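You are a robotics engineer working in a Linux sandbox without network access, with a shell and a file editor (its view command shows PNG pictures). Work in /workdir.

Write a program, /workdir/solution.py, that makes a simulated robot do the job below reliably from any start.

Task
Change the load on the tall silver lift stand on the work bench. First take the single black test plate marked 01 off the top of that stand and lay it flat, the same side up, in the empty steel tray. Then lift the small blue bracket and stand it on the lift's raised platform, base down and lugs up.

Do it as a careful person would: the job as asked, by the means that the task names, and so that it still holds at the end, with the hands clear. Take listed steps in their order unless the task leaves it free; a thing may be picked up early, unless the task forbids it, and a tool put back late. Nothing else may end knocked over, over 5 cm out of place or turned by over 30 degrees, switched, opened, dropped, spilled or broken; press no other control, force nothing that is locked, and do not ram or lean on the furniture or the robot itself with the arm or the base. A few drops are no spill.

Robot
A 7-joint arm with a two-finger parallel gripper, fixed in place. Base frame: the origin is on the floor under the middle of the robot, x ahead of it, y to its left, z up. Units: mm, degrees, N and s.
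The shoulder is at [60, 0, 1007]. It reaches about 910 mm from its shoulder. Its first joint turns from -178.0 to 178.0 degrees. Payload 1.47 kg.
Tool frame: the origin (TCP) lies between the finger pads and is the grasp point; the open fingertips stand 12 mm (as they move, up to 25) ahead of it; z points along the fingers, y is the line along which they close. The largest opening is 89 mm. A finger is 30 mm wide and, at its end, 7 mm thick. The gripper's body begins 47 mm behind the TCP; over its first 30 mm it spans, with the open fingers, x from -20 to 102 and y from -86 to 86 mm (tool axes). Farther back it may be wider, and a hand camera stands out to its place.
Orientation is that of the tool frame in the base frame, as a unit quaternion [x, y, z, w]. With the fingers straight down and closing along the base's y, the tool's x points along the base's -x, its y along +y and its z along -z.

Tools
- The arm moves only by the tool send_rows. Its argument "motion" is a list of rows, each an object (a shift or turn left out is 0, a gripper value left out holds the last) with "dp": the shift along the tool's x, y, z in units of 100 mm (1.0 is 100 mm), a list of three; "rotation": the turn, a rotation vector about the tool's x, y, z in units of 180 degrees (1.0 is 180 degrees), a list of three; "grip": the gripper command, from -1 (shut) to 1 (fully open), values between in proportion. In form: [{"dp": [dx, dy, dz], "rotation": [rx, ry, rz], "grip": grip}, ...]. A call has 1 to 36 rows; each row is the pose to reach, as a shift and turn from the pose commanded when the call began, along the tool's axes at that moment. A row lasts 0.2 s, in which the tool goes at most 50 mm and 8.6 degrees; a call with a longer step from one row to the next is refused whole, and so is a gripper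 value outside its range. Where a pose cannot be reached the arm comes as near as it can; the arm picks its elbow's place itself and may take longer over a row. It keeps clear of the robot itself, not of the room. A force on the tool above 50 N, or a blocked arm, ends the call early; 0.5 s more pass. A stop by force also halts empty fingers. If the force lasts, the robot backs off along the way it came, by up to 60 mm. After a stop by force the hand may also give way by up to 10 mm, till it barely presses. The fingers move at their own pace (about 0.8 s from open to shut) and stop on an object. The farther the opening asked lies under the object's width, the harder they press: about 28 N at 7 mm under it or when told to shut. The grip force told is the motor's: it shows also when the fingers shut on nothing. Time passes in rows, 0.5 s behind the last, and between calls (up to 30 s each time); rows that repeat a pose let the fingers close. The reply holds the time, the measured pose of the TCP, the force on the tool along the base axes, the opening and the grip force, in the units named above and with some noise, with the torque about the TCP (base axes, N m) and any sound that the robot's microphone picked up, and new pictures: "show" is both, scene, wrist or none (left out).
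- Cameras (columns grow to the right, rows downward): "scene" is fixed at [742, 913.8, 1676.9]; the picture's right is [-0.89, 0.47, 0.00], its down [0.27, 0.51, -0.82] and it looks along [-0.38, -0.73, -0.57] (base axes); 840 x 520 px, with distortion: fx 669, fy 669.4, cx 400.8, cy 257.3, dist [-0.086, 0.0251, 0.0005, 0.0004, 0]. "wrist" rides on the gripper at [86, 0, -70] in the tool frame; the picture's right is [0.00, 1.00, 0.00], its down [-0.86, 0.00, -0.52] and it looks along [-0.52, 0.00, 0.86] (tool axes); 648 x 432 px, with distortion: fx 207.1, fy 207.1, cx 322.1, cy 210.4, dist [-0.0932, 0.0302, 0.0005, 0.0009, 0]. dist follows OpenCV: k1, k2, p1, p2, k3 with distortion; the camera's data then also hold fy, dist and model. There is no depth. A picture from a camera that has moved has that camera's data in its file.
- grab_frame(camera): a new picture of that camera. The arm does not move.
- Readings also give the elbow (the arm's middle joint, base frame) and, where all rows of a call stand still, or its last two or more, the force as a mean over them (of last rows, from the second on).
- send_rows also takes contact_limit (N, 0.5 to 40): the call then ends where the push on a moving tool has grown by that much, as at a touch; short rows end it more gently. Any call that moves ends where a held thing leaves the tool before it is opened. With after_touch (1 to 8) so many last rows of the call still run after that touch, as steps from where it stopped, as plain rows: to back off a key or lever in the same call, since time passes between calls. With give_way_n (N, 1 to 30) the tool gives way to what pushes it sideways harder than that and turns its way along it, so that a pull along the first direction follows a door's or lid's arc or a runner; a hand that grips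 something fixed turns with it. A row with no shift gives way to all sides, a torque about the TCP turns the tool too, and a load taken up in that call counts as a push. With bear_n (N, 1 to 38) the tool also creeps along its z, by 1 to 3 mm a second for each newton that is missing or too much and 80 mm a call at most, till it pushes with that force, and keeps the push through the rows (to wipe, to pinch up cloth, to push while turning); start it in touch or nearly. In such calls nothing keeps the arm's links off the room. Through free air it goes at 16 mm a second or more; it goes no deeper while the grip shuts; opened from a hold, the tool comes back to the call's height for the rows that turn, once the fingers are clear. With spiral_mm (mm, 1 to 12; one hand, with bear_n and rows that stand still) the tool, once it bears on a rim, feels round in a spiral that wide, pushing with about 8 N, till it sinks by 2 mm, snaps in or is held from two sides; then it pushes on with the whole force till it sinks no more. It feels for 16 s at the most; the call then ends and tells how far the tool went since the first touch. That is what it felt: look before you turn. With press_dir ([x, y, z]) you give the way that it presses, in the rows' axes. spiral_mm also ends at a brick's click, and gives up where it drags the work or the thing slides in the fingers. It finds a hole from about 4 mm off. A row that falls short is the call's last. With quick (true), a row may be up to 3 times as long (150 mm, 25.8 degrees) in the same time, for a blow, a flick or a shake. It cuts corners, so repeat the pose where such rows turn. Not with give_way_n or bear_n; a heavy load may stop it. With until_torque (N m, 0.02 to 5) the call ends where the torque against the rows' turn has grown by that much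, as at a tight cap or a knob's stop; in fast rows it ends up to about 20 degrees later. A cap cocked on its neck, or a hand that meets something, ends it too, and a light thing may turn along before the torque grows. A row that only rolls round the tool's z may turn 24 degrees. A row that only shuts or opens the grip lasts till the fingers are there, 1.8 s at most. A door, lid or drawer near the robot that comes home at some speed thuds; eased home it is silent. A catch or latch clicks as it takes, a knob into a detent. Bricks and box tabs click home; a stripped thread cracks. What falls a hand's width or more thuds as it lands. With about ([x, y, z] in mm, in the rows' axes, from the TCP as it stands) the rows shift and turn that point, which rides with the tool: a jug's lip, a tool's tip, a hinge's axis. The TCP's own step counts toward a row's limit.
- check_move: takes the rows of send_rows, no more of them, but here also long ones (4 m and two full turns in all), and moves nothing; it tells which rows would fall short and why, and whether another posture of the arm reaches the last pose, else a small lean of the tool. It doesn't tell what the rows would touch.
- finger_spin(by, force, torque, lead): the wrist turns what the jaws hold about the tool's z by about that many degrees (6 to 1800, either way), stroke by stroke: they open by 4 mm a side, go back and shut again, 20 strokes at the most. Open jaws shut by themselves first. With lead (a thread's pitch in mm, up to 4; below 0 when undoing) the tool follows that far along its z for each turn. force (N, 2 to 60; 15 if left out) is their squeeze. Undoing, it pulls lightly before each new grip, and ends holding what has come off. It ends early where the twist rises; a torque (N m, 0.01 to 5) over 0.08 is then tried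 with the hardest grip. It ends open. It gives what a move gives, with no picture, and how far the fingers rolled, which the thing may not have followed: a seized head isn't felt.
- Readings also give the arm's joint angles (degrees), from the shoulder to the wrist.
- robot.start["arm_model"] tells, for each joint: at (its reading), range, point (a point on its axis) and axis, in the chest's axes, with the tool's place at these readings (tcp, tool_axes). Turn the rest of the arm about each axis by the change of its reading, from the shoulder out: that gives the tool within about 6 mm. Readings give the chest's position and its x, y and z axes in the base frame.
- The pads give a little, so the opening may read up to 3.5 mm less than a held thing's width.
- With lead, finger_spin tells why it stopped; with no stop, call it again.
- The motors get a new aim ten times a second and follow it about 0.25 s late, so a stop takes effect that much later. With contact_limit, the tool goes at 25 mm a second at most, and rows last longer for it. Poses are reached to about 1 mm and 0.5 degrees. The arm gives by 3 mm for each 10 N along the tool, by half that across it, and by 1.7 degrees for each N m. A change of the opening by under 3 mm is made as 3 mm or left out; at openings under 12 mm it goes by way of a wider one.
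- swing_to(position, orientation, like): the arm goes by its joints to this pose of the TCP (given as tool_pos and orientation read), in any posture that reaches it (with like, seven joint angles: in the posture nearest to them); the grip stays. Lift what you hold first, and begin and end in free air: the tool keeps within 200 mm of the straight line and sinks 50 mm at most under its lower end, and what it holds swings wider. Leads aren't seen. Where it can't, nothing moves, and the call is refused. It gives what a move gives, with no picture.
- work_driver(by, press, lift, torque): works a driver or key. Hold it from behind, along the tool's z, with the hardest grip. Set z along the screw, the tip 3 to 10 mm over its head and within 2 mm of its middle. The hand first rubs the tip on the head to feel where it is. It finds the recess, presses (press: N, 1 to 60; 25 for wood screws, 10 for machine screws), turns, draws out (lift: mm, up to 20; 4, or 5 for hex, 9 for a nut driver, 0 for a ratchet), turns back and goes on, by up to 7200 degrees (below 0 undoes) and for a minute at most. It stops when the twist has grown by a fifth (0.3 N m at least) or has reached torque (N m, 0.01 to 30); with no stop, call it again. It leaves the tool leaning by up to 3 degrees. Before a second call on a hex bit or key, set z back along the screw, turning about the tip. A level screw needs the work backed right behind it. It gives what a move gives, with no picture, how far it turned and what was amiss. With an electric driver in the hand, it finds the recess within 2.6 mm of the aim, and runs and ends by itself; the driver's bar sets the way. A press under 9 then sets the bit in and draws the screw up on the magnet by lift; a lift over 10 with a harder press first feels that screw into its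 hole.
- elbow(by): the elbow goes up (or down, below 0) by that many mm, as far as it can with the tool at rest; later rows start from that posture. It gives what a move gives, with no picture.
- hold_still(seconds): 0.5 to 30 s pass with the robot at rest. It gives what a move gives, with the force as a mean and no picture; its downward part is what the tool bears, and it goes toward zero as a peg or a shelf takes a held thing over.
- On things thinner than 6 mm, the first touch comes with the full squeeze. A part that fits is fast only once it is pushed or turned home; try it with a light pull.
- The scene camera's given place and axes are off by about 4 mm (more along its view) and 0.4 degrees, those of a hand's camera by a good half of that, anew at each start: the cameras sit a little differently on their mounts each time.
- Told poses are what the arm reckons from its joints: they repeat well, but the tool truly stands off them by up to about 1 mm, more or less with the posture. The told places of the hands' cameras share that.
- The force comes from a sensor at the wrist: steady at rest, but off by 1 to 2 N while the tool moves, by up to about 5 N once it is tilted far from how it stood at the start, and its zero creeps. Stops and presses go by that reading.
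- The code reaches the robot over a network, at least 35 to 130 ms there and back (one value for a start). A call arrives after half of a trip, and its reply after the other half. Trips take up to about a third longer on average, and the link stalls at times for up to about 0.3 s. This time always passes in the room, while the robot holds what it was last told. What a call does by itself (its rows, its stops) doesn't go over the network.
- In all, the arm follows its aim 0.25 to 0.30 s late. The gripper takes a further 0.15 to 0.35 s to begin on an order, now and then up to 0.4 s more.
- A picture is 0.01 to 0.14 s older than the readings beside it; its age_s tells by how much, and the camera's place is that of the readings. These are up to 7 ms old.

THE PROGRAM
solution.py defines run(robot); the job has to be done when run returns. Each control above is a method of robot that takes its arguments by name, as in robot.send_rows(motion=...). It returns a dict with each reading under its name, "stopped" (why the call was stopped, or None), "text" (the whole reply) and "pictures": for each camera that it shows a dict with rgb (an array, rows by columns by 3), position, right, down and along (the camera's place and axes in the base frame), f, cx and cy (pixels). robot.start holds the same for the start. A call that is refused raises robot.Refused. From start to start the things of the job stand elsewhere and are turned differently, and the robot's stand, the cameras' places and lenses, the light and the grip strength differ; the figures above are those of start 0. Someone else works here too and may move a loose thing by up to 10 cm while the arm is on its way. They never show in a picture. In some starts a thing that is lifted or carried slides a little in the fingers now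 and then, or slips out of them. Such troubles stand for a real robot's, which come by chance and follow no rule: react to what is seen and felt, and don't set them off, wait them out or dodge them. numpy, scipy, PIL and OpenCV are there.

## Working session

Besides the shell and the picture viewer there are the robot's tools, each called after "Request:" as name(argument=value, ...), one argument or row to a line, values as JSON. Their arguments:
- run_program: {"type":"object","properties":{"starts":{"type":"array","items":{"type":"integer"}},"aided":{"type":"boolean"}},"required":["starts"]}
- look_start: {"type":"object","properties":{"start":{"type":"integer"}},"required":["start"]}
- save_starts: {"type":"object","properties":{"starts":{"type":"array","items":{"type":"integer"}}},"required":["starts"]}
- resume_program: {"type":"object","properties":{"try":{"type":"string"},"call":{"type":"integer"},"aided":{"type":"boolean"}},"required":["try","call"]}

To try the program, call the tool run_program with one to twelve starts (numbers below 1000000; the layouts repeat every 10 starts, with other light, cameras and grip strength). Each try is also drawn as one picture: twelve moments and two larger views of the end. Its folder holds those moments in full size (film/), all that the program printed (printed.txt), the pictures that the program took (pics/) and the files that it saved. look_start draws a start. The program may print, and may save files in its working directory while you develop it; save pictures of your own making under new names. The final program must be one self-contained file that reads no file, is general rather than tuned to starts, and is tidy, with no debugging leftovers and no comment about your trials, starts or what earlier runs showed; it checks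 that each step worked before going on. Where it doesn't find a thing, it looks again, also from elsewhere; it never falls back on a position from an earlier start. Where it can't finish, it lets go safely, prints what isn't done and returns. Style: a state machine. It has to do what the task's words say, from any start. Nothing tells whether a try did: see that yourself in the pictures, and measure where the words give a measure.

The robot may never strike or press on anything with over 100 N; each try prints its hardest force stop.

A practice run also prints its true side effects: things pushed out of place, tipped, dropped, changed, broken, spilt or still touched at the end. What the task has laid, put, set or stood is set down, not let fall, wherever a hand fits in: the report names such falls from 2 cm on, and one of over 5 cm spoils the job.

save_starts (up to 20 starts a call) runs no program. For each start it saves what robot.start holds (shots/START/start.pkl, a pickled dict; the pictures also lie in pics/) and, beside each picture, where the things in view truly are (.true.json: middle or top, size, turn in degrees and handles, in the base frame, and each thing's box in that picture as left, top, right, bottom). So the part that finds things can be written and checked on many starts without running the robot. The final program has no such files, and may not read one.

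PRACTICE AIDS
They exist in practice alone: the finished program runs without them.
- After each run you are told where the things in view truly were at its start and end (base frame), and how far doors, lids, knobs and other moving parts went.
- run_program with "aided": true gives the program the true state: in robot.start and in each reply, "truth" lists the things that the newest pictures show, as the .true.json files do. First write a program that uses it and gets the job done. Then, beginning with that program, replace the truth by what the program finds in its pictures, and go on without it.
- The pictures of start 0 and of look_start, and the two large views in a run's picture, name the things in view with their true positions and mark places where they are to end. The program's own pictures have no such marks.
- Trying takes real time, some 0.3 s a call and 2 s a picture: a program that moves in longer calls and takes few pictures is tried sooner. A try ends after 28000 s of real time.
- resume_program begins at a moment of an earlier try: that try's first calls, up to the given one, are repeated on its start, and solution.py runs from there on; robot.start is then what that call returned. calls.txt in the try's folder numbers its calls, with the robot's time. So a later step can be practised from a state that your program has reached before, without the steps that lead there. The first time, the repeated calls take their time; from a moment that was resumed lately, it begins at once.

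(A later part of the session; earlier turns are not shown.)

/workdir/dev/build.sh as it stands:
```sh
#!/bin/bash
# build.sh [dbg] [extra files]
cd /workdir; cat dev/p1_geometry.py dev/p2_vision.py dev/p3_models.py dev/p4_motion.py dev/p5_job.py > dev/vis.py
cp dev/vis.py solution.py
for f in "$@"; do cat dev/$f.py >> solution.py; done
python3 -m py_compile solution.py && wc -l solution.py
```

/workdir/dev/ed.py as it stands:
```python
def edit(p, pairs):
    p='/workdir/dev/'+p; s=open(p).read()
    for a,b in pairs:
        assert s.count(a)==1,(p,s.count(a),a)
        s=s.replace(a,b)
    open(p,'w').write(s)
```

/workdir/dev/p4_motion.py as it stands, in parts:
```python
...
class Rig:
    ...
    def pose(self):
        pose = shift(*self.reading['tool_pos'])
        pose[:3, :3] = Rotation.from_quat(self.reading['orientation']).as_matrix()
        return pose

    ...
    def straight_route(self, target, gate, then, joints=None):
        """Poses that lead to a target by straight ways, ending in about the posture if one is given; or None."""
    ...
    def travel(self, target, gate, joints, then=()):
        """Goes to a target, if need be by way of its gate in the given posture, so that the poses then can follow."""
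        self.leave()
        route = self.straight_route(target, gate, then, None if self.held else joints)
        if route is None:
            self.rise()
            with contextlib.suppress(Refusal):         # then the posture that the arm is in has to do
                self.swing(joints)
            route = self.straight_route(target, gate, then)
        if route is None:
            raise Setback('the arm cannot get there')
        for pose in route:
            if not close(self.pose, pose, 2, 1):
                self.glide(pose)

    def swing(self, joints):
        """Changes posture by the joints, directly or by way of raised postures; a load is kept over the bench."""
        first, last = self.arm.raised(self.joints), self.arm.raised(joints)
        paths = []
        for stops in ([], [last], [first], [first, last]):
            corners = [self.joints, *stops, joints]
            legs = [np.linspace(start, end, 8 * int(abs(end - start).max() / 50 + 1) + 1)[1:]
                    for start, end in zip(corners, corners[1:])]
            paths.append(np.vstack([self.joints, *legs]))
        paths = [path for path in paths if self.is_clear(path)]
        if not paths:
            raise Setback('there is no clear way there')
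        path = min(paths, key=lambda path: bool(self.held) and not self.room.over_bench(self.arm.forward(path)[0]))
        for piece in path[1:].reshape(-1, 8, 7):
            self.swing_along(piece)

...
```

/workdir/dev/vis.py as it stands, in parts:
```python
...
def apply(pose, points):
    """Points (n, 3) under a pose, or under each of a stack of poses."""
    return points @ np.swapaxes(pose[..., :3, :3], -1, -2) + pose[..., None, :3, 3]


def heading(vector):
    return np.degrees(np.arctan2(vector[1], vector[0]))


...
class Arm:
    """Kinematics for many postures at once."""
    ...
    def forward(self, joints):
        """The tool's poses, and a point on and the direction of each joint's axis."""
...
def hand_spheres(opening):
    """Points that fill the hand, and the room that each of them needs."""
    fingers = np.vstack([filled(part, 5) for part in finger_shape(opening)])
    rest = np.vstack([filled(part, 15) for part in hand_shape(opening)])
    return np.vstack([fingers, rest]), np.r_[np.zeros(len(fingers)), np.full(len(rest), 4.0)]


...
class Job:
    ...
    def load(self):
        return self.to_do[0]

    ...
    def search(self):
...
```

View /workdir/runs/045_start123/film.png

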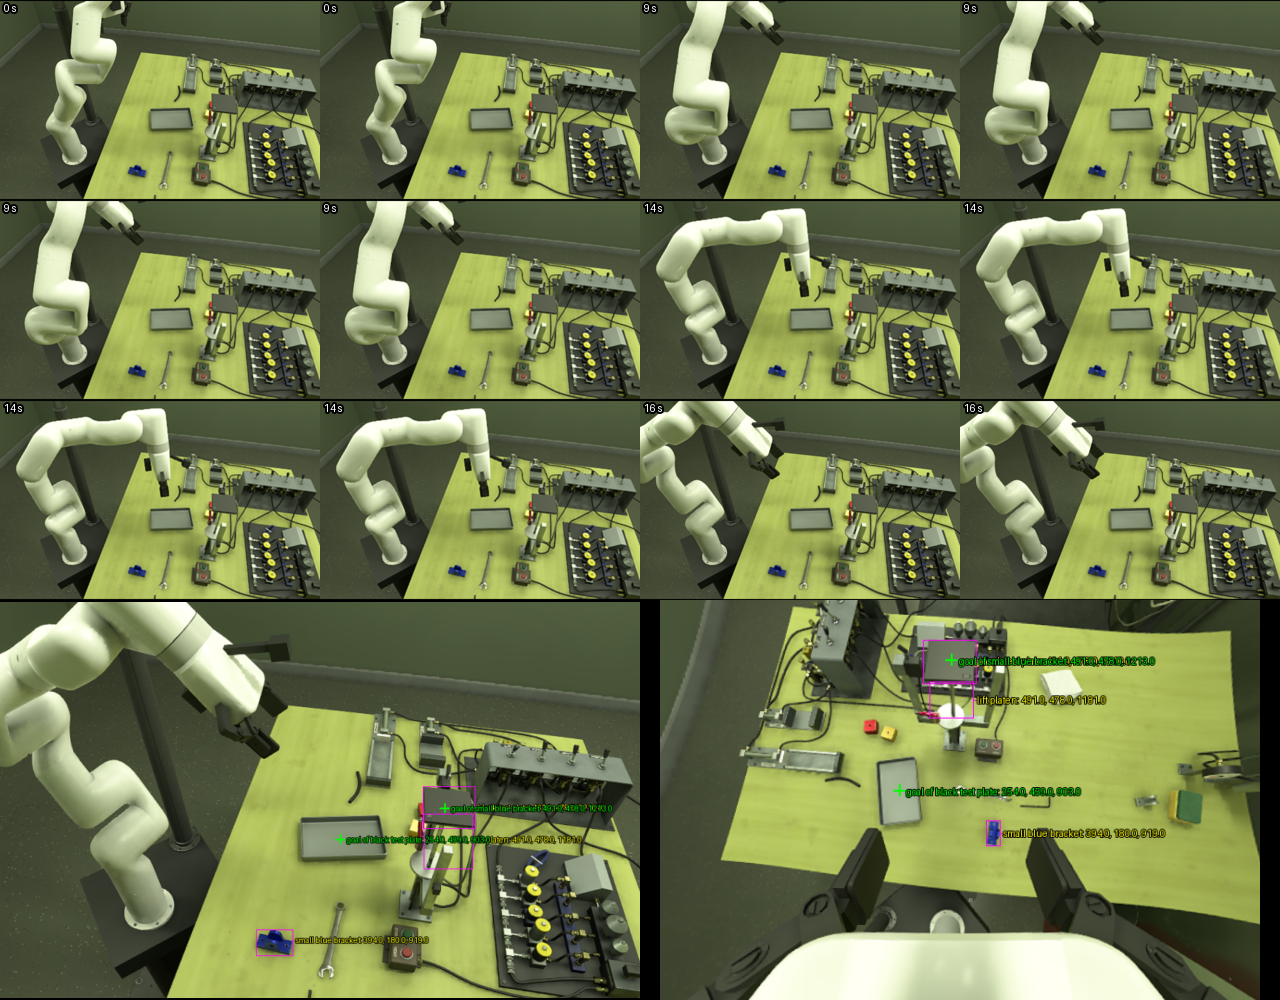

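```bash
cd /workdir && cat > /tmp/m3.py <<'EOF'
import sys, re, glob, pickle, numpy as np
sys.path.insert(0,'dev')
import vis
s=pickle.load(open('shots/123/start.pkl','rb')); arm=vis.Arm(s)
pts,_=vis.hand_spheres(88.9)
for d in sorted(glob.glob('runs/045_start*')):
    t=open(d+'/printed.txt').read()
    J=[eval(re.search(r'start J (\[.*?\])',t).group(1))]+[eval(m) for m in re.findall(r' J=(\[.*?\])',t)]
    path=np.vstack([np.linspace(a,b,15) for a,b in zip(J,J[1:])])
    P=vis.apply(arm.forward(path)[0],pts).reshape(-1,3)
    low=P[P[:,2]<1255]
    print(d[-3:], 'lowest', P[:,2].min().round(), 'max radius below 1255:', np.linalg.norm(low[:,:2]-arm.shoulder[:2],axis=1).max().round() if len(low) else None)
EOF
python3 /tmp/m3.py
```

```text
123 lowest 1075.0 max radius below 1255: 568.0
128 lowest 1074.0 max radius below 1255: 572.0
210 lowest 1330.0 max radius below 1255: None
212 lowest 1326.0 max radius below 1255: None
216 lowest 1217.0 max radius below 1255: 418.0
222 lowest 1326.0 max radius below 1255: None
223 lowest 1078.0 max radius below 1255: 575.0
227 lowest 1326.0 max radius below 1255: None
238 lowest 1352.0 max radius below 1255: None
244 lowest 1329.0 max radius below 1255: None
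248 lowest 1327.0 max radius below 1255: None
279 lowest 1330.0 max radius below 1255: None
```

```bash
cd /workdir/dev && python3 - <<'EOF'
from ed import edit
edit('p4_motion.py', [('''                self.swing(joints)
            route = self.straight_route(target, gate, then)
''', '''                self.change_posture(joints)
            route = self.straight_route(target, gate, then)
'''), ('''    def swing(self, joints):
        """Changes posture by the joints, directly or by way of raised postures; a load is kept over the bench."""
''', '''    def change_posture(self, joints):
        """Swings to a posture; where that is refused, turns toward the work first, away from the robot's mast."""
        try:
            self.swing(joints)
        except Refusal:
            aside = heading(self.pose[:3, 3] - self.arm.shoulder) - self.room.facing
            self.swing(self.joints - aside * np.eye(7)[0])
            self.swing(joints)

    def swing(self, joints):
        """Goes by the joints, directly or by way of raised postures; a load is kept over the bench."""
''')])
EOF
./build.sh dbg x_survey
```

```text
1746 solution.py
```

Request:
run_program(
  starts=[123,128,223],
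  aided=true,
)

```text
start 123: the program ran to its end; ended at 15 s after 25 calls; force stops 0; side effects: none; picture: runs/046_start123/film.png
truly, at the start (base frame, mm): black test plate middle [491.0, 478.0, 1216.0], turned -43.0 degrees; parts tray top [254.0, 459.0, 903.0], turned 58.0 degrees; small blue bracket middle [394.0, 180.0, 919.0], turned 42.0 degrees; lift platen top top [491.0, 478.0, 1213.0], turned -45.0 degrees
truly, at the end (base frame, mm): black test plate middle [491.0, 478.0, 1216.0], turned -43.0 degrees; parts tray top [254.0, 459.0, 903.0], turned 58.0 degrees; small blue bracket middle [394.0, 180.0, 919.0], turned 42.0 degrees; lift platen top top [491.0, 478.0, 1213.0], turned -45.0 degrees; lift platen middle [491.0, 478.0, 1181.0], slid to 100.0 (shut 0.0, open 100.0)
truly, parts that move: lift platen slides from 0 (shut) to 100 (open) mm: 100 at the start, 100 to 100 on the way, 100 at the end

start 128: the program ran to its end; ended at 15 s after 20 calls; force stops 0; side effects: none; picture: runs/046_start128/film.png
truly, at the start (base frame, mm): black test plate middle [597.0, 514.0, 1216.0], turned -43.0 degrees; parts tray top [204.0, 421.0, 903.0], turned 170.0 degrees; small blue bracket middle [321.0, 270.0, 919.0], turned -34.0 degrees; lift platen top top [597.0, 514.0, 1213.0], turned -45.0 degrees
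truly, at the end (base frame, mm): black test plate middle [597.0, 514.0, 1216.0], turned -43.0 degrees; parts tray top [204.0, 421.0, 903.0], turned 170.0 degrees; small blue bracket middle [321.0, 270.0, 919.0], turned -34.0 degrees; lift platen top top [597.0, 514.0, 1213.0], turned -45.0 degrees
truly, parts that move: lift platen slides from 0 (shut) to 100 (open) mm: 100 at the start, 100 to 100 on the way, 100 at the end

start 223: the program ran to its end; ended at 13 s after 18 calls; force stops 0; side effects: none; picture: runs/046_start223/film.png
truly, at the start (base frame, mm): black test plate middle [491.0, 478.0, 1216.0], turned -43.0 degrees; parts tray top [254.0, 459.0, 903.0], turned 58.0 degrees; small blue bracket middle [394.0, 180.0, 919.0], turned 42.0 degrees; lift platen top top [491.0, 478.0, 1213.0], turned -45.0 degrees
truly, at the end (base frame, mm): black test plate middle [491.0, 478.0, 1216.0], turned -43.0 degrees; parts tray top [254.0, 459.0, 903.0], turned 58.0 degrees; small blue bracket middle [394.0, 180.0, 919.0], turned 42.0 degrees; lift platen top top [491.0, 478.0, 1213.0], turned -45.0 degrees; lift platen middle [491.0, 478.0, 1181.0], slid to 100.0 (shut 0.0, open 100.0)
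truly, parts that move: lift platen slides from 0 (shut) to 100 (open) mm: 100 at the start, 100 to 100 on the way, 100 at the end
```

```bash
cd /workdir && dev/build.sh; for s in 123 128 223; do echo "== $s"; cut -c1-170 runs/046_start$s/printed.txt | grep -v '^\s*$' | grep -v "ask\|END"; done; sed -i 's/045_start/046_start/' /tmp/m3.py; python3 /tmp/m3.py; awk 'length>120' solution.py; cat dev/simrun.sh
```

```text
1658 solution.py
== 123
start J [41.7, 31.6, 128.6, 43.8, -49.3, 147.3, -49.7] [29.6, 319.0, 1342.1] [-0.001, 1.0, 0.0, 0.0]
>> survey
    REFUSED swing_to it found no way there; nothing moved
    REFUSED swing_to it found no way there; nothing moved
    swing n=0 t=3.1 p=[-8.8, 328.7, 1333.2] F=[-0.2, 0.4, 0.0] w=88.7 g=0.0 J=[43, 27, 120, 49, -46, 142, -45] L=None 
    REFUSED swing_to it found no way there; nothing moved
    REFUSED swing_to it found no way there; nothing moved
    swing n=0 t=5.1 p=[239.6, 283.8, 1332.7] F=[-0.4, -0.3, 0.1] w=88.7 g=0.1 J=[-4, 26, 119, 50, -43, 140, -46] L=100.0 
    swing n=0 t=6.7 p=[145.4, 390.1, 1270.6] F=[0.0, 0.2, 0.3] w=88.7 g=0.0 J=[16, 4, 79, 65, -24, 120, -32] L=100.0 
    swing n=0 t=8.2 p=[130.3, 406.4, 1272.6] F=[-0.1, 0.1, 0.1] w=88.7 g=0.2 J=[32, -15, 47, 80, -9, 100, -16] L=100.0 
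    REFUSED swing_to it found no way there; nothing moved
    swing n=0 t=9.5 p=[145.2, 385.9, 1313.0] F=[-0.4, 0.0, 0.2] w=88.7 g=0.2 J=[41, -26, 29, 88, 0, 89, -9] L=100.0 
    REFUSED swing_to it found no way there; nothing moved
    swing n=0 t=10.6 p=[157.3, 366.8, 1340.6] F=[-0.2, -0.1, 0.8] w=88.7 g=0.1 J=[46, -30, 20, 92, 4, 84, -5] L=100.0 
    REFUSED swing_to it found no way there; nothing moved
    REFUSED swing_to it found no way there; nothing moved
    send_ n=3 t=12.6 p=[172.4, 342.5, 1369.9] F=[0.1, 0.1, 0.1] w=88.7 g=0.0 J=[64, -34, 6, 96, 0, 79, 5] L=100.0 
    view 001 
    send_ n=7 t=15.1 p=[319.7, 248.5, 1369.9] F=[-0.2, 0.4, 0.1] w=88.7 g=0.0 J=[58, -34, -9, 95, -4, 79, -2] L=100.0 
    view 002 
<< survey cpu 4.1 the test plate [ 491.3  479.7 1214.1] yaw 46.3 slope 0.0 TRUE [491.0, 478.0, 1216.0] -43.0 tilt 0 [1213.0, 1218.0]
   tray [253.4 459.7 900. ] yaw 58.0 slope 0.0  TRUE [254.0, 459.0, 903.0] 58.0 tilt None None lift [ 491.3  479.7 1211.6] yaw 46.3 slope 0.0
== 128
start J [33.8, 24.3, 117.1, 45.3, -35.3, 140.7, -55.6] [15.0, 320.3, 1342.5] [0.0, 1.0, 0.0, -0.001]
>> survey
    REFUSED swing_to it found no way there; nothing moved
    REFUSED swing_to it found no way there; nothing moved
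    swing n=0 t=2.9 p=[-3.9, 338.5, 1327.4] F=[-0.2, -0.1, -0.2] w=88.7 g=0.0 J=[34, 20, 110, 50, -33, 136, -50] L=None 
    REFUSED swing_to it found no way there; nothing moved
    swing n=0 t=3.9 p=[-9.2, 347.9, 1320.0] F=[0.0, 0.0, 0.2] w=88.7 g=0.1 J=[33, 17, 105, 52, -30, 133, -48] L=None 
    REFUSED swing_to it found no way there; nothing moved
    swing n=0 t=5.5 p=[181.0, 333.7, 1319.9] F=[-0.2, 0.0, -0.1] w=88.7 g=0.0 J=[1, 16, 103, 52, -28, 132, -50] L=None 
    swing n=0 t=7.8 p=[335.1, 224.7, 1319.5] F=[0.0, -0.1, 0.0] w=88.7 g=0.1 J=[-30, 16, 104, 52, -29, 132, -49] L=100.0 
    swing n=0 t=10.4 p=[286.8, 347.5, 1269.8] F=[-0.1, -0.2, 0.0] w=88.7 g=0.0 J=[2, -10, 56, 74, -10, 106, -25] L=100.0 
    swing n=0 t=12.1 p=[277.4, 287.1, 1370.2] F=[0.3, -0.5, 0.0] w=88.7 g=0.1 J=[32, -35, 11, 95, 9, 79, -2] L=100.0 
    view 001 
    send_ n=7 t=14.8 p=[385.5, 152.5, 1369.8] F=[0.2, -0.4, -0.1] w=88.7 g=0.1 J=[26, -34, -2, 96, 4, 79, -8] L=100.0 
    view 002 
<< survey cpu 4.2 the test plate [ 599.2  516.  1218.9] yaw 48.2 slope 0.0 TRUE [597.0, 514.0, 1216.0] -43.0 tilt 0 [1213.0, 1218.0]
   tray [206.6 421.7 900. ] yaw 169.9 slope 0.0  TRUE [204.0, 421.0, 903.0] 170.0 tilt None None lift [ 599.2  516.  1216.4] yaw 48.2 slope 0.0
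== 223
start J [31.8, 25.9, 120.2, 45.7, -37.6, 141.7, -56.3] [31.3, 319.8, 1342.5] [0.001, 1.0, 0.001, -0.001]
>> survey
    REFUSED swing_to it found no way there; nothing moved
    REFUSED swing_to it found no way there; nothing moved
    swing n=0 t=2.8 p=[2.2, 336.9, 1327.9] F=[0.4, -0.3, 0.0] w=89.0 g=0.1 J=[34, 22, 111, 50, -35, 137, -51] L=None 
    REFUSED swing_to it found no way there; nothing moved
    REFUSED swing_to it found no way there; nothing moved
    swing n=0 t=5.5 p=[260.3, 276.6, 1327.8] F=[0.0, 0.0, 0.0] w=89.0 g=0.0 J=[-13, 20, 110, 50, -33, 136, -52] L=100.0 
    swing n=0 t=8.0 p=[174.6, 397.7, 1266.2] F=[0.4, -0.1, 0.2] w=89.0 g=0.0 J=[15, -8, 62, 73, -11, 108, -28] L=100.0 
    swing n=0 t=9.9 p=[195.0, 334.1, 1369.9] F=[-0.5, 0.1, -0.3] w=89.0 g=0.1 J=[46, -36, 12, 96, 9, 79, -2] L=100.0 
    view 001 
    send_ n=7 t=12.6 p=[335.4, 231.6, 1371.1] F=[0.4, -0.1, 0.0] w=89.0 g=0.0 J=[40, -34, -2, 95, 5, 79, -9] L=100.0 
    view 002 
<< survey cpu 4.2 the test plate [ 491.6  479.4 1217.3] yaw 46.5 slope 0.0 TRUE [491.0, 478.0, 1216.0] -43.0 tilt 0 [1213.0, 1218.0]
   tray [253.8 462.6 900. ] yaw 58.0 slope 0.0  TRUE [254.0, 459.0, 903.0] 58.0 tilt None None lift [ 491.6  479.4 1214.8] yaw 46.5 slope 0.0
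123 lowest 1231.0 max radius below 1255: 422.0
128 lowest 1241.0 max radius below 1255: 418.0
223 lowest 1235.0 max radius below 1255: 420.0
#!/bin/bash
cd /workdir; m=$(( ($1+$2)/2 ))
python3 dev/sim.py $1 $m > /tmp/s1.txt 2>&1 & python3 dev/sim.py $m $2 > /tmp/s2.txt 2>&1; wait
cat /tmp/s1.txt /tmp/s2.txt | grep -c '^fine'; cat /tmp/s1.txt /tmp/s2.txt | grep -v '^fine' | tr -d "'" | sed 's/\.0//g' | cut -c1-220
```

```bash
cd /workdir && timeout 560 dev/simrun.sh 0 40; dev/build.sh; cp solution.py dev/final_v3.py; grep -nE "truth|pickle|dbg|FORCED|open\(" solution.py; diff dev/final_v2.py solution.py
```

```text
0
BAD 0 8 plate lift [-189, -174] -114 180 594 False 7 179 28.5 10 0 (1.5, hand, PICK, [575, 248, 921]) [GAVE UP, PICK: the fingers did not close on the test plate]
BAD 1 5 bracket tray [-263, 120] -37 90 435 False 7 172 17.4 0 0 (2.1, hand, PICK, [294, 367, 935]) [GAVE UP, PICK: the fingers did not close on the blue bracket]
BAD 2 8 plate lift [-110, 4] -86 180 633 False 7 94 23.1 16 0 (1.7, hand, PICK, [506, 420, 922]) [GAVE UP, PICK: the arm cannot get there, PICK: the fingers did not close on the test plate]
BAD 3 8 bracket tray [-318, 235] 174 134 466 False 7 128 8.2 0 0 (1, hand, PICK, [213, 446, 940]) [GAVE UP, PICK: the fingers did not close on the blue bracket]
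BAD 4 7 plate any [-369, 244] 17 180 374 False 7 148 23.5 0 0 (2.3, hand, PICK, [48, 381, 921]) [GAVE UP, PICK: the fingers did not close on the test plate]
BAD 5 7 bracket any [-257, -195] 152 134 428 False 7 125 13.8 0 0 (2.3, hand, PICK, [477, 164, 929]) [GAVE UP, PICK: the fingers did not close on the blue bracket]
BAD 6 5 plate lift [-104, -45] -52 180 593 False 7 178 25.5 18 0 (2.3, hand, PICK, [522, 357, 921]) [GAVE UP, PICK: the fingers did not close on the test plate]
BAD 7 9 bracket any [-244, -248] 61 90 519 False 7 123 13.7 0 0 (5.6, hand, PICK, [601, 69, 929]) [GAVE UP, PICK: the fingers did not close on the blue bracket]
BAD 8 7 plate any [-322, 138] -94 0 354 False 7 139 11.8 0 0 (2.6, hand, PICK, [171, 337, 916]) [GAVE UP, PICK: the fingers did not close on the test plate]
BAD 9 4 bracket any [-220, 352] 110 0 566 False 7 146 28.2 0 0 (3.7, hand, PICK, [160, 555, 931]) [GAVE UP, PICK: the fingers did not close on the blue bracket]
BAD 10 7 plate any [-186, -389] 3 180 594 False 7 190 27.5 0 0 (2.3, hand, PICK, [638, 86, 921]) [GAVE UP, PICK: the fingers did not close on the test plate]
BAD 11 1 bracket lift [-69, 56] -128 134 572 False 7 188 17.1 23 0 (1.4, hand, PICK, [474, 390, 925]) [GAVE UP, PICK: the fingers did not close on the blue bracket]
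BAD 12 6 plate any [-411, -159] 79 0 304 False 7 155 11 3 0 (1.7, hand, PICK, [379, 47, 922]) [GAVE UP, PICK: the fingers did not close on the test plate]
BAD 13 9 bracket any [-205, -237] 161 134 543 False 7 126 16.2 0 0 (14.6, hand, PICK, [611, 105, 939]) [GAVE UP, PICK: the fingers did not close on the blue bracket]
BAD 14 1 plate lift [-17, 130] -176 180 624 False 7 163 21.7 15 0 (1.7, hand, PICK, [441, 468, 922]) [GAVE UP, PICK: the fingers did not close on the test plate]
BAD 15 9 bracket any [-76, 24] -68 90 568 False 7 220 25.4 18 0 (8.1, hand, PICK, [481, 341, 933]) [GAVE UP, PICK: the fingers did not close on the blue bracket]
BAD 16 5 plate any [-402, -313] -144 180 457 False 7 154 15.1 0 0 (2.3, hand, PICK, [531, -31, 921]) [GAVE UP, PICK: the fingers did not close on the test plate]
BAD 17 7 bracket lift [-58, -49] -150 134 587 False 1 10 2.5 2 0 (39.6, hand, INSPECT, [508, 314, 998]) [GAVE UP, PICK: there is no way to grip the blue bracket]
BAD 18 9 plate lift [-9, 147] -87 0 634 False 7 149 17.7 0 0 (2.1, hand, PICK, [437, 489, 922]) [GAVE UP, PICK: the fingers did not close on the test plate]
BAD 19 6 bracket any [-446, -221] 65 90 325 False 7 187 13.4 0 0 (2.6, hand, PICK, [418, -20, 930]) [GAVE UP, PICK: the fingers did not close on the blue bracket]
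BAD 20 9 plate lift [10, 113] 72 180 650 False 1 12 3.9 3 0 (30.5, hand, INSPECT, [427, 424, 970]) [GAVE UP, PICK: there is no way to grip the test plate]
BAD 21 2 bracket any [-310, -347] 0 134 509 False 7 135 15.7 0 0 (1.4, hand, PICK, [548, -42, 929]) [GAVE UP, PICK: the fingers did not close on the blue bracket]
BAD 22 7 plate any [-155, 267] 153 0 562 False 7 136 14.7 0 0 (2.6, hand, PICK, [190, 547, 916]) [GAVE UP, PICK: the fingers did not close on the test plate]
BAD 23 0 bracket lift [-99, 15] 178 0 644 False 7 120 24.2 0 0 (3.7, hand, PICK, [512, 445, 928]) [GAVE UP, PICK: the fingers did not close on the blue bracket]
BAD 24 4 plate tray [-124, 105] 156 0 571 True 4 101 11.7 0 0 (1.5, hand, PICK, [399, 462, 924]) [PICK: the fingers did not close on the test plate]
BAD 25 5 bracket lift [-144, -48] -46 0 555 False 7 154 43.4 16 0 (3.5, hand, PICK, [489, 340, 929]) [GAVE UP, PICK: the fingers did not close on the blue bracket]
BAD 26 8 plate lift [-133, 18] 74 180 609 False 7 179 28.9 12 0 (1.7, hand, PICK, [504, 411, 922]) [GAVE UP, PICK: the fingers did not close on the test plate]
BAD 27 0 bracket tray [-251, 123] -80 0 498 False 7 151 33.4 4 0 (0.8, hand, PICK, [329, 419, 932]) [GAVE UP, PICK: the fingers did not close on the blue bracket]
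BAD 28 6 plate any [-340, -395] -29 180 529 False 7 160 26.5 0 0 (2.3, hand, PICK, [588, -90, 921]) [GAVE UP, PICK: the fingers did not close on the test plate]
BAD 29 9 bracket tray [-211, 165] 0 0 436 False 7 132 34.2 0 0 (4, hand, PICK, [293, 362, 935]) [GAVE UP, PICK: the fingers did not close on the blue bracket]
BAD 30 0 plate any [-376, -68] 16 0 383 False 7 149 12.3 0 0 (2.6, hand, PICK, [390, 193, 916]) [GAVE UP, PICK: the fingers did not close on the test plate]
BAD 31 5 bracket lift [-188, -119] -118 134 528 False 7 164 22.5 0 0 (3, hand, PICK, [511, 285, 931]) [GAVE UP, PICK: the fingers did not close on the blue bracket]
BAD 32 8 plate any [-403, -123] -160 0 377 False 7 150 10.6 0 0 (2, hand, PICK, [429, 128, 922]) [GAVE UP, PICK: the fingers did not close on the test plate]
BAD 33 8 bracket any [-255, -281] 165 90 584 False 7 168 18.2 0 0 (2.6, hand, PICK, [609, 167, 930]) [GAVE UP, PICK: the fingers did not close on the blue bracket]
BAD 34 0 plate any [-254, 344] -60 0 573 False 7 136 12.1 0 0 (2.6, hand, PICK, [172, 562, 916]) [GAVE UP, PICK: the fingers did not close on the test plate]
BAD 35 0 bracket lift [-82, 147] -81 0 668 False 7 119 24.3 0 0 (11.8, hand, PICK, [424, 541, 937]) [GAVE UP, PICK: the fingers did not close on the blue bracket]
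BAD 36 4 plate lift [-127, -109] 50 0 583 False 7 166 29.4 8 0 (1.5, hand, PICK, [532, 308, 921]) [GAVE UP, PICK: the fingers did not close on the test plate]
BAD 37 1 bracket any [-246, -224] 0 0 503 False 7 136 38.3 0 0 (4, hand, PICK, [553, 71, 932]) [GAVE UP, PICK: the fingers did not close on the blue bracket]
BAD 38 2 plate any [-319, 294] 146 180 411 False 7 154 20.1 0 0 (2.3, hand, PICK, [107, 413, 921]) [GAVE UP, PICK: the fingers did not close on the test plate]
BAD 39 9 bracket tray [-162, 162] 162 90 483 False 7 142 13.2 0 0 (0.2, hand, PICK, [330, 403, 935]) [GAVE UP, PICK: the fingers did not close on the blue bracket]
1658 solution.py
6a7
> import contextlib
1087,1089c1088,1089
<     def travel(self, target, gate, joints, then=()):
<         """Goes to a target, if need be by way of its gate in the given posture, so that the poses then can follow."""
<         self.leave()
---
>     def straight_route(self, target, gate, then, joints=None):
>         """Poses that lead to a target by straight ways, ending in about the posture if one is given; or None."""
1095,1097c1095,1103
<             if path is not None and (self.held or abs(path[-1] - joints).max() < 70):
<                 break
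<         else:
---
>             if path is not None and (joints is None or abs(path[-1] - joints).max() < 70):
>                 return route
>         return None
> 
>     def travel(self, target, gate, joints, then=()):
>         """Goes to a target, if need be by way of its gate in the given posture, so that the poses then can follow."""
>         self.leave()
>         route = self.straight_route(target, gate, then, None if self.held else joints)
>         if route is None:
1099,1102c1105,1109
<             self.swing(joints)
<             route = [target]
<             if self.straight_path(route, then) is None:
<                 raise Setback('the arm cannot get there')
---
>             with contextlib.suppress(Refusal):         # then the posture that the arm is in has to do
>                 self.change_posture(joints)
>             route = self.straight_route(target, gate, then)
>         if route is None:
>             raise Setback('the arm cannot get there')
1106a1114,1122
>     def change_posture(self, joints):
>         """Swings to a posture; where that is refused, turns toward the work first, away from the robot's mast."""
>         try:
>             self.swing(joints)
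>         except Refusal:
>             aside = heading(self.pose[:3, 3] - self.arm.shoulder) - self.room.facing
>             self.swing(self.joints - aside * np.eye(7)[0])
>             self.swing(joints)
> 
1108c1124
<         """Changes posture by the joints, directly or by way of raised postures; a load is kept over the bench."""
---
>         """Goes by the joints, directly or by way of raised postures; a load is kept over the bench."""
```

```bash
cd /workdir && grep -n -i "grip\|opening" dev/sim.py | head -30
```

```text
15:        T=s.T(); return {'tool_pos':T[:3,3].tolist(),'orientation':Rotation.from_matrix(T[:3,:3]).as_quat().tolist(),'joint angles':s.J.tolist(),'opening':s.w,'stopped':stopped,'text':text,'pictures':s.start['pictures']}
31:        if 'grip' in motion[0]:
32:            w=(motion[0]['grip']+1)/2*88.9; s.t+=1.5
34:                n='plate' if s.job.load is s.job.plate else 'bracket'; s.held=n; s.rel=np.linalg.inv(s.T())@W[n]; s.w=s.job.work.grip.width
```

```bash
cd /workdir && sed -n 31,40p dev/sim.py
```

```text
        if 'grip' in motion[0]:
            w=(motion[0]['grip']+1)/2*88.9; s.t+=1.5
            if w<1:
                n='plate' if s.job.load is s.job.plate else 'bracket'; s.held=n; s.rel=np.linalg.inv(s.T())@W[n]; s.w=s.job.work.grip.width
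            else:
                s.w=w
                if s.held:
                    P=W[s.held]; lev=s.job.room.level_at(P[:3,3]); sl=V.slope(P); xy=P[:2,3].copy()
                    if s.held=='plate':
                        if sl>150: W['plate']=V.nudged(P,np.r_[0,0,lev+2.5-P[2,3],0,0,0]); s.held=None; return s.rep()
```

```bash
cd /workdir && sed -i "s/            if w<1:/            if s.job.work is not None and not s.held and w<s.job.work.grip.width-5:/" dev/sim.py && timeout 570 dev/simrun.sh 0 60
```

```text
53
BAD 3 8 bracket tray [-318, 235] 174 134 466 True 3 120 11.4 0 0 (1, hand, PICK, [213, 446, 940]) []
BAD 11 1 bracket lift [-69, 56] -128 134 572 True 3 128 12.9 3 0 (0.9, hand, LOWER, [492, 84, 925]) []
BAD 14 1 plate lift [-17, 130] -176 180 624 True 2 89 8 5 0 (0.5, hand, LOWER, [214, 302, 919]) [CARRY: there is no clear way there]
BAD 17 7 bracket lift [-58, -49] -150 134 587 False 1 10 2.7 2 0 (39.6, hand, INSPECT, [508, 314, 998]) [GAVE UP, PICK: there is no way to grip the blue bracket]
BAD 20 9 plate lift [10, 113] 72 180 650 False 1 12 4.1 3 0 (30.5, hand, INSPECT, [427, 424, 970]) [GAVE UP, PICK: there is no way to grip the test plate]
BAD 55 9 bracket any [-396, -116] -50 134 318 True 3 119 11.2 0 0 (0.9, hand, LOWER, [485, 84, 929]) []
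BAD 56 4 plate lift [55, 81] 149 180 747 False 1 23 4.2 11 0 (18.1, arm, INSPECT, [510, 404, 1003]) [GAVE UP, PICK: there is no way to grip the test plate]
```

```bash
cd /workdir && cmp solution.py dev/final_v3.py && echo same && wc -l solution.py
```

```text
same
1658 solution.py
```

Request:
run_program(
  starts=[132,133,134,135,136,137,138,139,140,141,142,143],
)

```text
start 132: the program ran to its end; ended at 114 s after 66 calls; force stops 0; side effects: none; picture: runs/047_start132/film.png
truly, at the start (base frame, mm): black test plate middle [526.0, 443.0, 1216.0], turned -43.0 degrees; parts tray top [327.0, 314.0, 903.0], turned 141.0 degrees; small blue bracket middle [407.0, 91.0, 919.0], turned 141.0 degrees; lift platen top top [526.0, 443.0, 1213.0], turned -45.0 degrees; lift platen middle [526.0, 443.0, 1181.0], slid to 100.0 (shut 0.0, open 100.0)
truly, at the end (base frame, mm): black test plate middle [326.0, 314.0, 906.0], turned -39.0 degrees; parts tray top [327.0, 314.0, 903.0], turned 141.0 degrees; small blue bracket middle [526.0, 442.0, 1232.0], turned -134.0 degrees; lift platen top top [526.0, 443.0, 1213.0], turned -45.0 degrees; lift platen middle [526.0, 443.0, 1181.0], slid to 99.8 (shut 0.0, open 100.0)
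truly, parts that move: lift platen slides from 0 (shut) to 100 (open) mm: 100 at the start, 99.8 to 100 on the way, 99.8 at the end; air start button slides from 0 (shut) to 3 (open) mm: -0 at the start, -0 to -0 on the way, -0 at the end; air vent button slides from 0 (shut) to 3 (open) mm: -0 at the start, -0 to -0 on the way, -0 at the end; lift lever turns from -25 (shut) to 25 (open) degrees: 25 at the start, 25 to 25 on the way, 25 at the end

start 133: the program ran to its end; ended at 165 s after 100 calls; force stops 0; side effects: none; picture: runs/047_start133/film.png
truly, at the start (base frame, mm): black test plate middle [491.0, 478.0, 1216.0], turned -43.0 degrees; parts tray top [254.0, 459.0, 903.0], turned 58.0 degrees; small blue bracket middle [394.0, 180.0, 919.0], turned 42.0 degrees; lift platen top top [491.0, 478.0, 1213.0], turned -45.0 degrees; lift platen middle [491.0, 478.0, 1181.0], slid to 100.0 (shut 0.0, open 100.0)
truly, at the end (base frame, mm): black test plate middle [254.0, 458.0, 906.0], turned 58.0 degrees; parts tray top [254.0, 459.0, 903.0], turned 58.0 degrees; small blue bracket middle [490.0, 478.0, 1232.0], turned 45.0 degrees; lift platen top top [491.0, 478.0, 1213.0], turned -45.0 degrees; lift platen middle [491.0, 478.0, 1181.0], slid to 99.9 (shut 0.0, open 100.0)
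truly, parts that move: lift platen slides from 0 (shut) to 100 (open) mm: 100 at the start, 99.9 to 100 on the way, 99.9 at the end; air vent button slides from 0 (shut) to 3 (open) mm: -0 at the start, -0 to -0 on the way, -0 at the end; air start button slides from 0 (shut) to 3 (open) mm: -0 at the start, -0 to -0 on the way, -0 at the end; lift lever turns from -25 (shut) to 25 (open) degrees: 25 at the start, 25 to 25 on the way, 25 at the end; pusher slides from 0 (shut) to 112 (open) mm: 0 at the start, 0 to 0 on the way, 0 at the end
PICK: the blue bracket left the fingers
PICK: the blue bracket left the fingers

start 134: the program ran to its end; ended at 399 s after 324 calls; force stops 0; side effects: blue part tipped; blue part was dropped, not set down; picture: runs/047_start134/film.png
truly, at the start (base frame, mm): black test plate middle [561.0, 478.0, 1216.0], turned -43.0 degrees; parts tray top [406.0, 450.0, 903.0], turned 123.0 degrees; small blue bracket middle [573.0, -15.0, 919.0], turned 7.0 degrees; lift platen top top [561.0, 478.0, 1213.0], turned -45.0 degrees
truly, at the end (base frame, mm): black test plate middle [405.0, 449.0, 906.0], turned -57.0 degrees; parts tray top [406.0, 450.0, 903.0], turned 123.0 degrees; small blue bracket middle [167.0, -166.0, 60.0], turned 173.0 degrees; lift platen top top [561.0, 478.0, 1213.0], turned -45.0 degrees; hex key middle [641.0, 154.0, 902.0], turned -42.0 degrees; spanner middle [535.0, 275.0, 904.0], turned -48.0 degrees
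truly, parts that move: lift platen slides from 0 (shut) to 100 (open) mm: 100 at the start, 100 to 100 on the way, 100 at the end; air start button slides from 0 (shut) to 3 (open) mm: -0 at the start, -0 to -0 on the way, -0 at the end; air vent button slides from 0 (shut) to 3 (open) mm: -0 at the start, -0 to -0 on the way, -0 at the end; lift lever turns from -25 (shut) to 25 (open) degrees: 25 at the start, 25 to 25 on the way, 25 at the end
PICK: the blue bracket is not where it was
CARRY: the blue bracket left the fingers
INSPECT: the blue bracket is not there
INSPECT: the blue bracket is not there
INSPECT: the blue bracket is not there
INSPECT: the blue bracket is not there
INSPECT: the blue bracket is not there
INSPECT: the blue bracket is not there
INSPECT: the blue bracket is not there
INSPECT: the blue bracket is not there
INSPECT: the blue bracket is not there
INSPECT: the blue bracket is not there
INSPECT: the blue bracket is not there
INSPECT: the blue bracket is not there
INSPECT: the blue bracket is not there
INSPECT: the blue bracket is not there
INSPECT: the blue bracket is not there
INSPECT: the blue bracket is not there
INSPECT: the blue bracket is not there
INSPECT: the blue bracket is not there
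INSPECT: the blue bracket is not there
INSPECT: the blue bracket is not there
INSPECT: the blue bracket is not there
INSPECT: the blue bracket is not there
INSPECT: the blue bracket is not there
INSPECT: the blue bracket is not there
INSPECT: the blue bracket is not there
Not done: stand the blue bracket on the lift's platform. Last trouble: the blue bracket is not there

start 135: the program ran to its end; ended at 114 s after 69 calls; force stops 0; side effects: none; picture: runs/047_start135/film.png
truly, at the start (base frame, mm): black test plate middle [561.0, 478.0, 1216.0], turned -43.0 degrees; parts tray top [330.0, 381.0, 903.0], turned -133.0 degrees; small blue bracket middle [532.0, 77.0, 919.0], turned -17.0 degrees; lift platen top top [561.0, 478.0, 1213.0], turned -45.0 degrees
truly, at the end (base frame, mm): black test plate middle [328.0, 382.0, 906.0], turned -43.0 degrees; parts tray top [330.0, 381.0, 903.0], turned -133.0 degrees; small blue bracket middle [562.0, 479.0, 1232.0], turned 45.0 degrees; lift platen top top [561.0, 478.0, 1213.0], turned -45.0 degrees; lift platen middle [561.0, 478.0, 1181.0], slid to 99.8 (shut 0.0, open 100.0)
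truly, parts that move: lift platen slides from 0 (shut) to 100 (open) mm: 100 at the start, 99.8 to 100 on the way, 99.8 at the end; air start button slides from 0 (shut) to 3 (open) mm: -0 at the start, -0 to -0 on the way, -0 at the end; air vent button slides from 0 (shut) to 3 (open) mm: -0 at the start, -0 to -0 on the way, -0 at the end; lift lever turns from -25 (shut) to 25 (open) degrees: 25 at the start, 25 to 25 on the way, 25 at the end

start 136: the program ran to its end; ended at 121 s after 76 calls; force stops 0; side effects: none; picture: runs/047_start136/film.png
truly, at the start (base frame, mm): black test plate middle [526.0, 443.0, 1216.0], turned -43.0 degrees; parts tray top [175.0, 377.0, 903.0], turned 137.0 degrees; small blue bracket middle [245.0, 234.0, 919.0], turned -140.0 degrees; lift platen top top [526.0, 443.0, 1213.0], turned -45.0 degrees; steel parts tray middle [175.0, 377.0, 911.0], turned 137.0 degrees
truly, at the end (base frame, mm): black test plate middle [174.0, 377.0, 906.0], turned -43.0 degrees; parts tray top [175.0, 377.0, 903.0], turned 137.0 degrees; small blue bracket middle [526.0, 444.0, 1232.0], turned -135.0 degrees; lift platen top top [526.0, 443.0, 1213.0], turned -45.0 degrees; lift platen middle [526.0, 443.0, 1181.0], slid to 99.8 (shut 0.0, open 100.0)
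truly, parts that move: lift platen slides from 0 (shut) to 100 (open) mm: 100 at the start, 99.8 to 100 on the way, 99.8 at the end; air start button slides from 0 (shut) to 3 (open) mm: -0 at the start, -0 to -0 on the way, -0 at the end; air vent button slides from 0 (shut) to 3 (open) mm: -0 at the start, -0 to -0 on the way, -0 at the end; lift lever turns from -25 (shut) to 25 (open) degrees: 25 at the start, 25 to 25 on the way, 25 at the end; pusher slides from 0 (shut) to 112 (open) mm: 0 at the start, 0 to 0 on the way, 0 at the end

start 137: the program ran to its end; ended at 135 s after 83 calls; force stops 0; side effects: none; picture: runs/047_start137/film.png
truly, at the start (base frame, mm): black test plate middle [491.0, 478.0, 1216.0], turned -43.0 degrees; parts tray top [290.0, 266.0, 903.0], turned 53.0 degrees; small blue bracket middle [472.0, -52.0, 919.0], turned -61.0 degrees; lift platen top top [491.0, 478.0, 1213.0], turned -45.0 degrees
truly, at the end (base frame, mm): black test plate middle [289.0, 267.0, 906.0], turned -126.0 degrees; parts tray top [290.0, 266.0, 903.0], turned 53.0 degrees; small blue bracket middle [490.0, 478.0, 1232.0], turned 45.0 degrees; lift platen top top [491.0, 478.0, 1213.0], turned -45.0 degrees; lift platen middle [491.0, 478.0, 1181.0], slid to 99.9 (shut 0.0, open 100.0)
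truly, parts that move: lift platen slides from 0 (shut) to 100 (open) mm: 100 at the start, 99.9 to 100 on the way, 99.9 at the end; air start button slides from 0 (shut) to 3 (open) mm: -0 at the start, -0 to -0 on the way, -0 at the end; air vent button slides from 0 (shut) to 3 (open) mm: -0 at the start, -0 to -0 on the way, -0 at the end; lift lever turns from -25 (shut) to 25 (open) degrees: 25 at the start, 25 to 25 on the way, 25 at the end
PICK: the blue bracket is not where it was

start 138: the program ran to its end; ended at 178 s after 116 calls; force stops 0; side effects: none; picture: runs/047_start138/film.png
truly, at the start (base frame, mm): black test plate middle [597.0, 514.0, 1216.0], turned -43.0 degrees; parts tray top [204.0, 421.0, 903.0], turned 170.0 degrees; small blue bracket middle [321.0, 270.0, 919.0], turned -34.0 degrees; lift platen top top [597.0, 514.0, 1213.0], turned -45.0 degrees
truly, at the end (base frame, mm): black test plate middle [205.0, 420.0, 906.0], turned 170.0 degrees; parts tray top [204.0, 421.0, 903.0], turned 170.0 degrees; small blue bracket middle [596.0, 515.0, 1232.0], turned 46.0 degrees; lift platen top top [597.0, 514.0, 1213.0], turned -45.0 degrees; lift platen middle [597.0, 514.0, 1181.0], slid to 99.8 (shut 0.0, open 100.0)
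truly, parts that move: lift platen slides from 0 (shut) to 100 (open) mm: 100 at the start, 99.8 to 100 on the way, 99.8 at the end; air vent button slides from 0 (shut) to 3 (open) mm: -0 at the start, -0 to -0 on the way, -0 at the end; air start button slides from 0 (shut) to 3 (open) mm: -0 at the start, -0 to -0 on the way, -0 at the end; lift lever turns from -25 (shut) to 25 (open) degrees: 25 at the start, 25 to 25 on the way, 25 at the end; pusher slides from 0 (shut) to 112 (open) mm: 0 at the start, 0 to 0 on the way, 0 at the end
PICK: the test plate left the fingers
INSPECT: the test plate is not there

start 139: the program ran to its end; ended at 132 s after 86 calls; force stops 0; side effects: none; picture: runs/047_start139/film.png
truly, at the start (base frame, mm): black test plate middle [561.0, 408.0, 1216.0], turned -43.0 degrees; parts tray top [312.0, 359.0, 903.0], turned -125.0 degrees; small blue bracket middle [354.0, 35.0, 919.0], turned -57.0 degrees; lift platen top top [561.0, 408.0, 1213.0], turned -45.0 degrees
truly, at the end (base frame, mm): black test plate middle [317.0, 351.0, 906.0], turned -35.0 degrees; parts tray top [316.0, 356.0, 903.0], turned -125.0 degrees; small blue bracket middle [561.0, 409.0, 1232.0], turned 45.0 degrees; lift platen top top [561.0, 408.0, 1213.0], turned -45.0 degrees; lift platen middle [561.0, 408.0, 1181.0], slid to 99.7 (shut 0.0, open 100.0)
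truly, parts that move: lift platen slides from 0 (shut) to 100 (open) mm: 100 at the start, 99.7 to 100 on the way, 99.7 at the end; air start button slides from 0 (shut) to 3 (open) mm: -0 at the start, -0 to -0 on the way, -0 at the end; air vent button slides from 0 (shut) to 3 (open) mm: -0 at the start, -0 to -0 on the way, -0 at the end; lift lever turns from -25 (shut) to 25 (open) degrees: 25 at the start, 25 to 25 on the way, 25 at the end; pusher slides from 0 (shut) to 112 (open) mm: 0 at the start, 0 to 0 on the way, 0 at the end
CHECK: the plate is not seen face up in the tray

start 140: the program ran to its end; ended at 117 s after 68 calls; force stops 0; side effects: none; picture: runs/047_start140/film.png
truly, at the start (base frame, mm): black test plate middle [597.0, 513.0, 1216.0], turned -43.0 degrees; parts tray top [333.0, 363.0, 903.0], turned -64.0 degrees; small blue bracket middle [533.0, 88.0, 919.0], turned 169.0 degrees; lift platen top top [597.0, 513.0, 1213.0], turned -45.0 degrees
truly, at the end (base frame, mm): black test plate middle [332.0, 363.0, 906.0], turned -64.0 degrees; parts tray top [333.0, 363.0, 903.0], turned -64.0 degrees; small blue bracket middle [597.0, 516.0, 1232.0], turned -135.0 degrees; lift platen top top [597.0, 513.0, 1213.0], turned -45.0 degrees; lift platen middle [597.0, 513.0, 1181.0], slid to 99.7 (shut 0.0, open 100.0)
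truly, parts that move: lift platen slides from 0 (shut) to 100 (open) mm: 100 at the start, 99.7 to 100 on the way, 99.7 at the end; air start button slides from 0 (shut) to 3 (open) mm: -0 at the start, -0 to -0 on the way, -0 at the end; air vent button slides from 0 (shut) to 3 (open) mm: -0 at the start, -0 to -0 on the way, -0 at the end; lift lever turns from -25 (shut) to 25 (open) degrees: 25 at the start, 25 to 25 on the way, 25 at the end

start 141: the program ran to its end; ended at 125 s after 83 calls; force stops 0; side effects: none; picture: runs/047_start141/film.png
truly, at the start (base frame, mm): black test plate middle [561.0, 408.0, 1216.0], turned -43.0 degrees; parts tray top [214.0, 302.0, 903.0], turned 30.0 degrees; small blue bracket middle [332.0, 133.0, 919.0], turned 26.0 degrees; lift platen top top [561.0, 408.0, 1213.0], turned -45.0 degrees
truly, at the end (base frame, mm): black test plate middle [213.0, 301.0, 906.0], turned 30.0 degrees; parts tray top [214.0, 302.0, 903.0], turned 30.0 degrees; small blue bracket middle [561.0, 409.0, 1232.0], turned 45.0 degrees; lift platen top top [561.0, 408.0, 1213.0], turned -45.0 degrees; lift platen middle [561.0, 408.0, 1181.0], slid to 99.9 (shut 0.0, open 100.0)
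truly, parts that move: lift platen slides from 0 (shut) to 100 (open) mm: 100 at the start, 99.9 to 100 on the way, 99.9 at the end; air start button slides from 0 (shut) to 3 (open) mm: -0 at the start, -0 to -0 on the way, -0 at the end; air vent button slides from 0 (shut) to 3 (open) mm: -0 at the start, -0 to -0 on the way, -0 at the end; lift lever turns from -25 (shut) to 25 (open) degrees: 25 at the start, 25 to 25 on the way, 25 at the end

start 142: the program ran to its end; ended at 111 s after 68 calls; force stops 0; side effects: none; picture: runs/047_start142/film.png
truly, at the start (base frame, mm): black test plate middle [526.0, 443.0, 1216.0], turned -43.0 degrees; parts tray top [327.0, 314.0, 903.0], turned 141.0 degrees; small blue bracket middle [407.0, 91.0, 919.0], turned 141.0 degrees; lift platen top top [526.0, 443.0, 1213.0], turned -45.0 degrees
truly, at the end (base frame, mm): black test plate middle [326.0, 314.0, 906.0], turned -39.0 degrees; parts tray top [327.0, 314.0, 903.0], turned 141.0 degrees; small blue bracket middle [526.0, 443.0, 1232.0], turned -135.0 degrees; lift platen top top [526.0, 443.0, 1213.0], turned -45.0 degrees; lift platen middle [526.0, 443.0, 1181.0], slid to 99.6 (shut 0.0, open 100.0)
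truly, parts that move: lift platen slides from 0 (shut) to 100 (open) mm: 100 at the start, 99.6 to 100 on the way, 99.6 at the end; air start button slides from 0 (shut) to 3 (open) mm: -0 at the start, -0 to -0 on the way, -0 at the end; air vent button slides from 0 (shut) to 3 (open) mm: -0 at the start, -0 to -0 on the way, -0 at the end; lift lever turns from -25 (shut) to 25 (open) degrees: 25 at the start, 25 to 25 on the way, 25 at the end

start 143: the program ran to its end; ended at 116 s after 71 calls; force stops 0; side effects: none; picture: runs/047_start143/film.png
truly, at the start (base frame, mm): black test plate middle [491.0, 478.0, 1216.0], turned -43.0 degrees; parts tray top [254.0, 459.0, 903.0], turned 58.0 degrees; small blue bracket middle [394.0, 180.0, 919.0], turned 42.0 degrees; lift platen top top [491.0, 478.0, 1213.0], turned -45.0 degrees
truly, at the end (base frame, mm): black test plate middle [253.0, 458.0, 906.0], turned -33.0 degrees; parts tray top [254.0, 459.0, 903.0], turned 58.0 degrees; small blue bracket middle [493.0, 479.0, 1232.0], turned 45.0 degrees; lift platen top top [491.0, 478.0, 1213.0], turned -45.0 degrees; lift platen middle [491.0, 478.0, 1181.0], slid to 99.8 (shut 0.0, open 100.0)
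truly, parts that move: lift platen slides from 0 (shut) to 100 (open) mm: 100 at the start, 99.8 to 100 on the way, 99.8 at the end; air start button slides from 0 (shut) to 3 (open) mm: -0 at the start, -0 to -0 on the way, -0 at the end; air vent button slides from 0 (shut) to 3 (open) mm: -0 at the start, -0 to -0 on the way, -0 at the end; lift lever turns from -25 (shut) to 25 (open) degrees: 25 at the start, 25 to 25 on the way, 25 at the end; pusher slides from 0 (shut) to 112 (open) mm: 0 at the start, 0 to 0 on the way, 0 at the end
```

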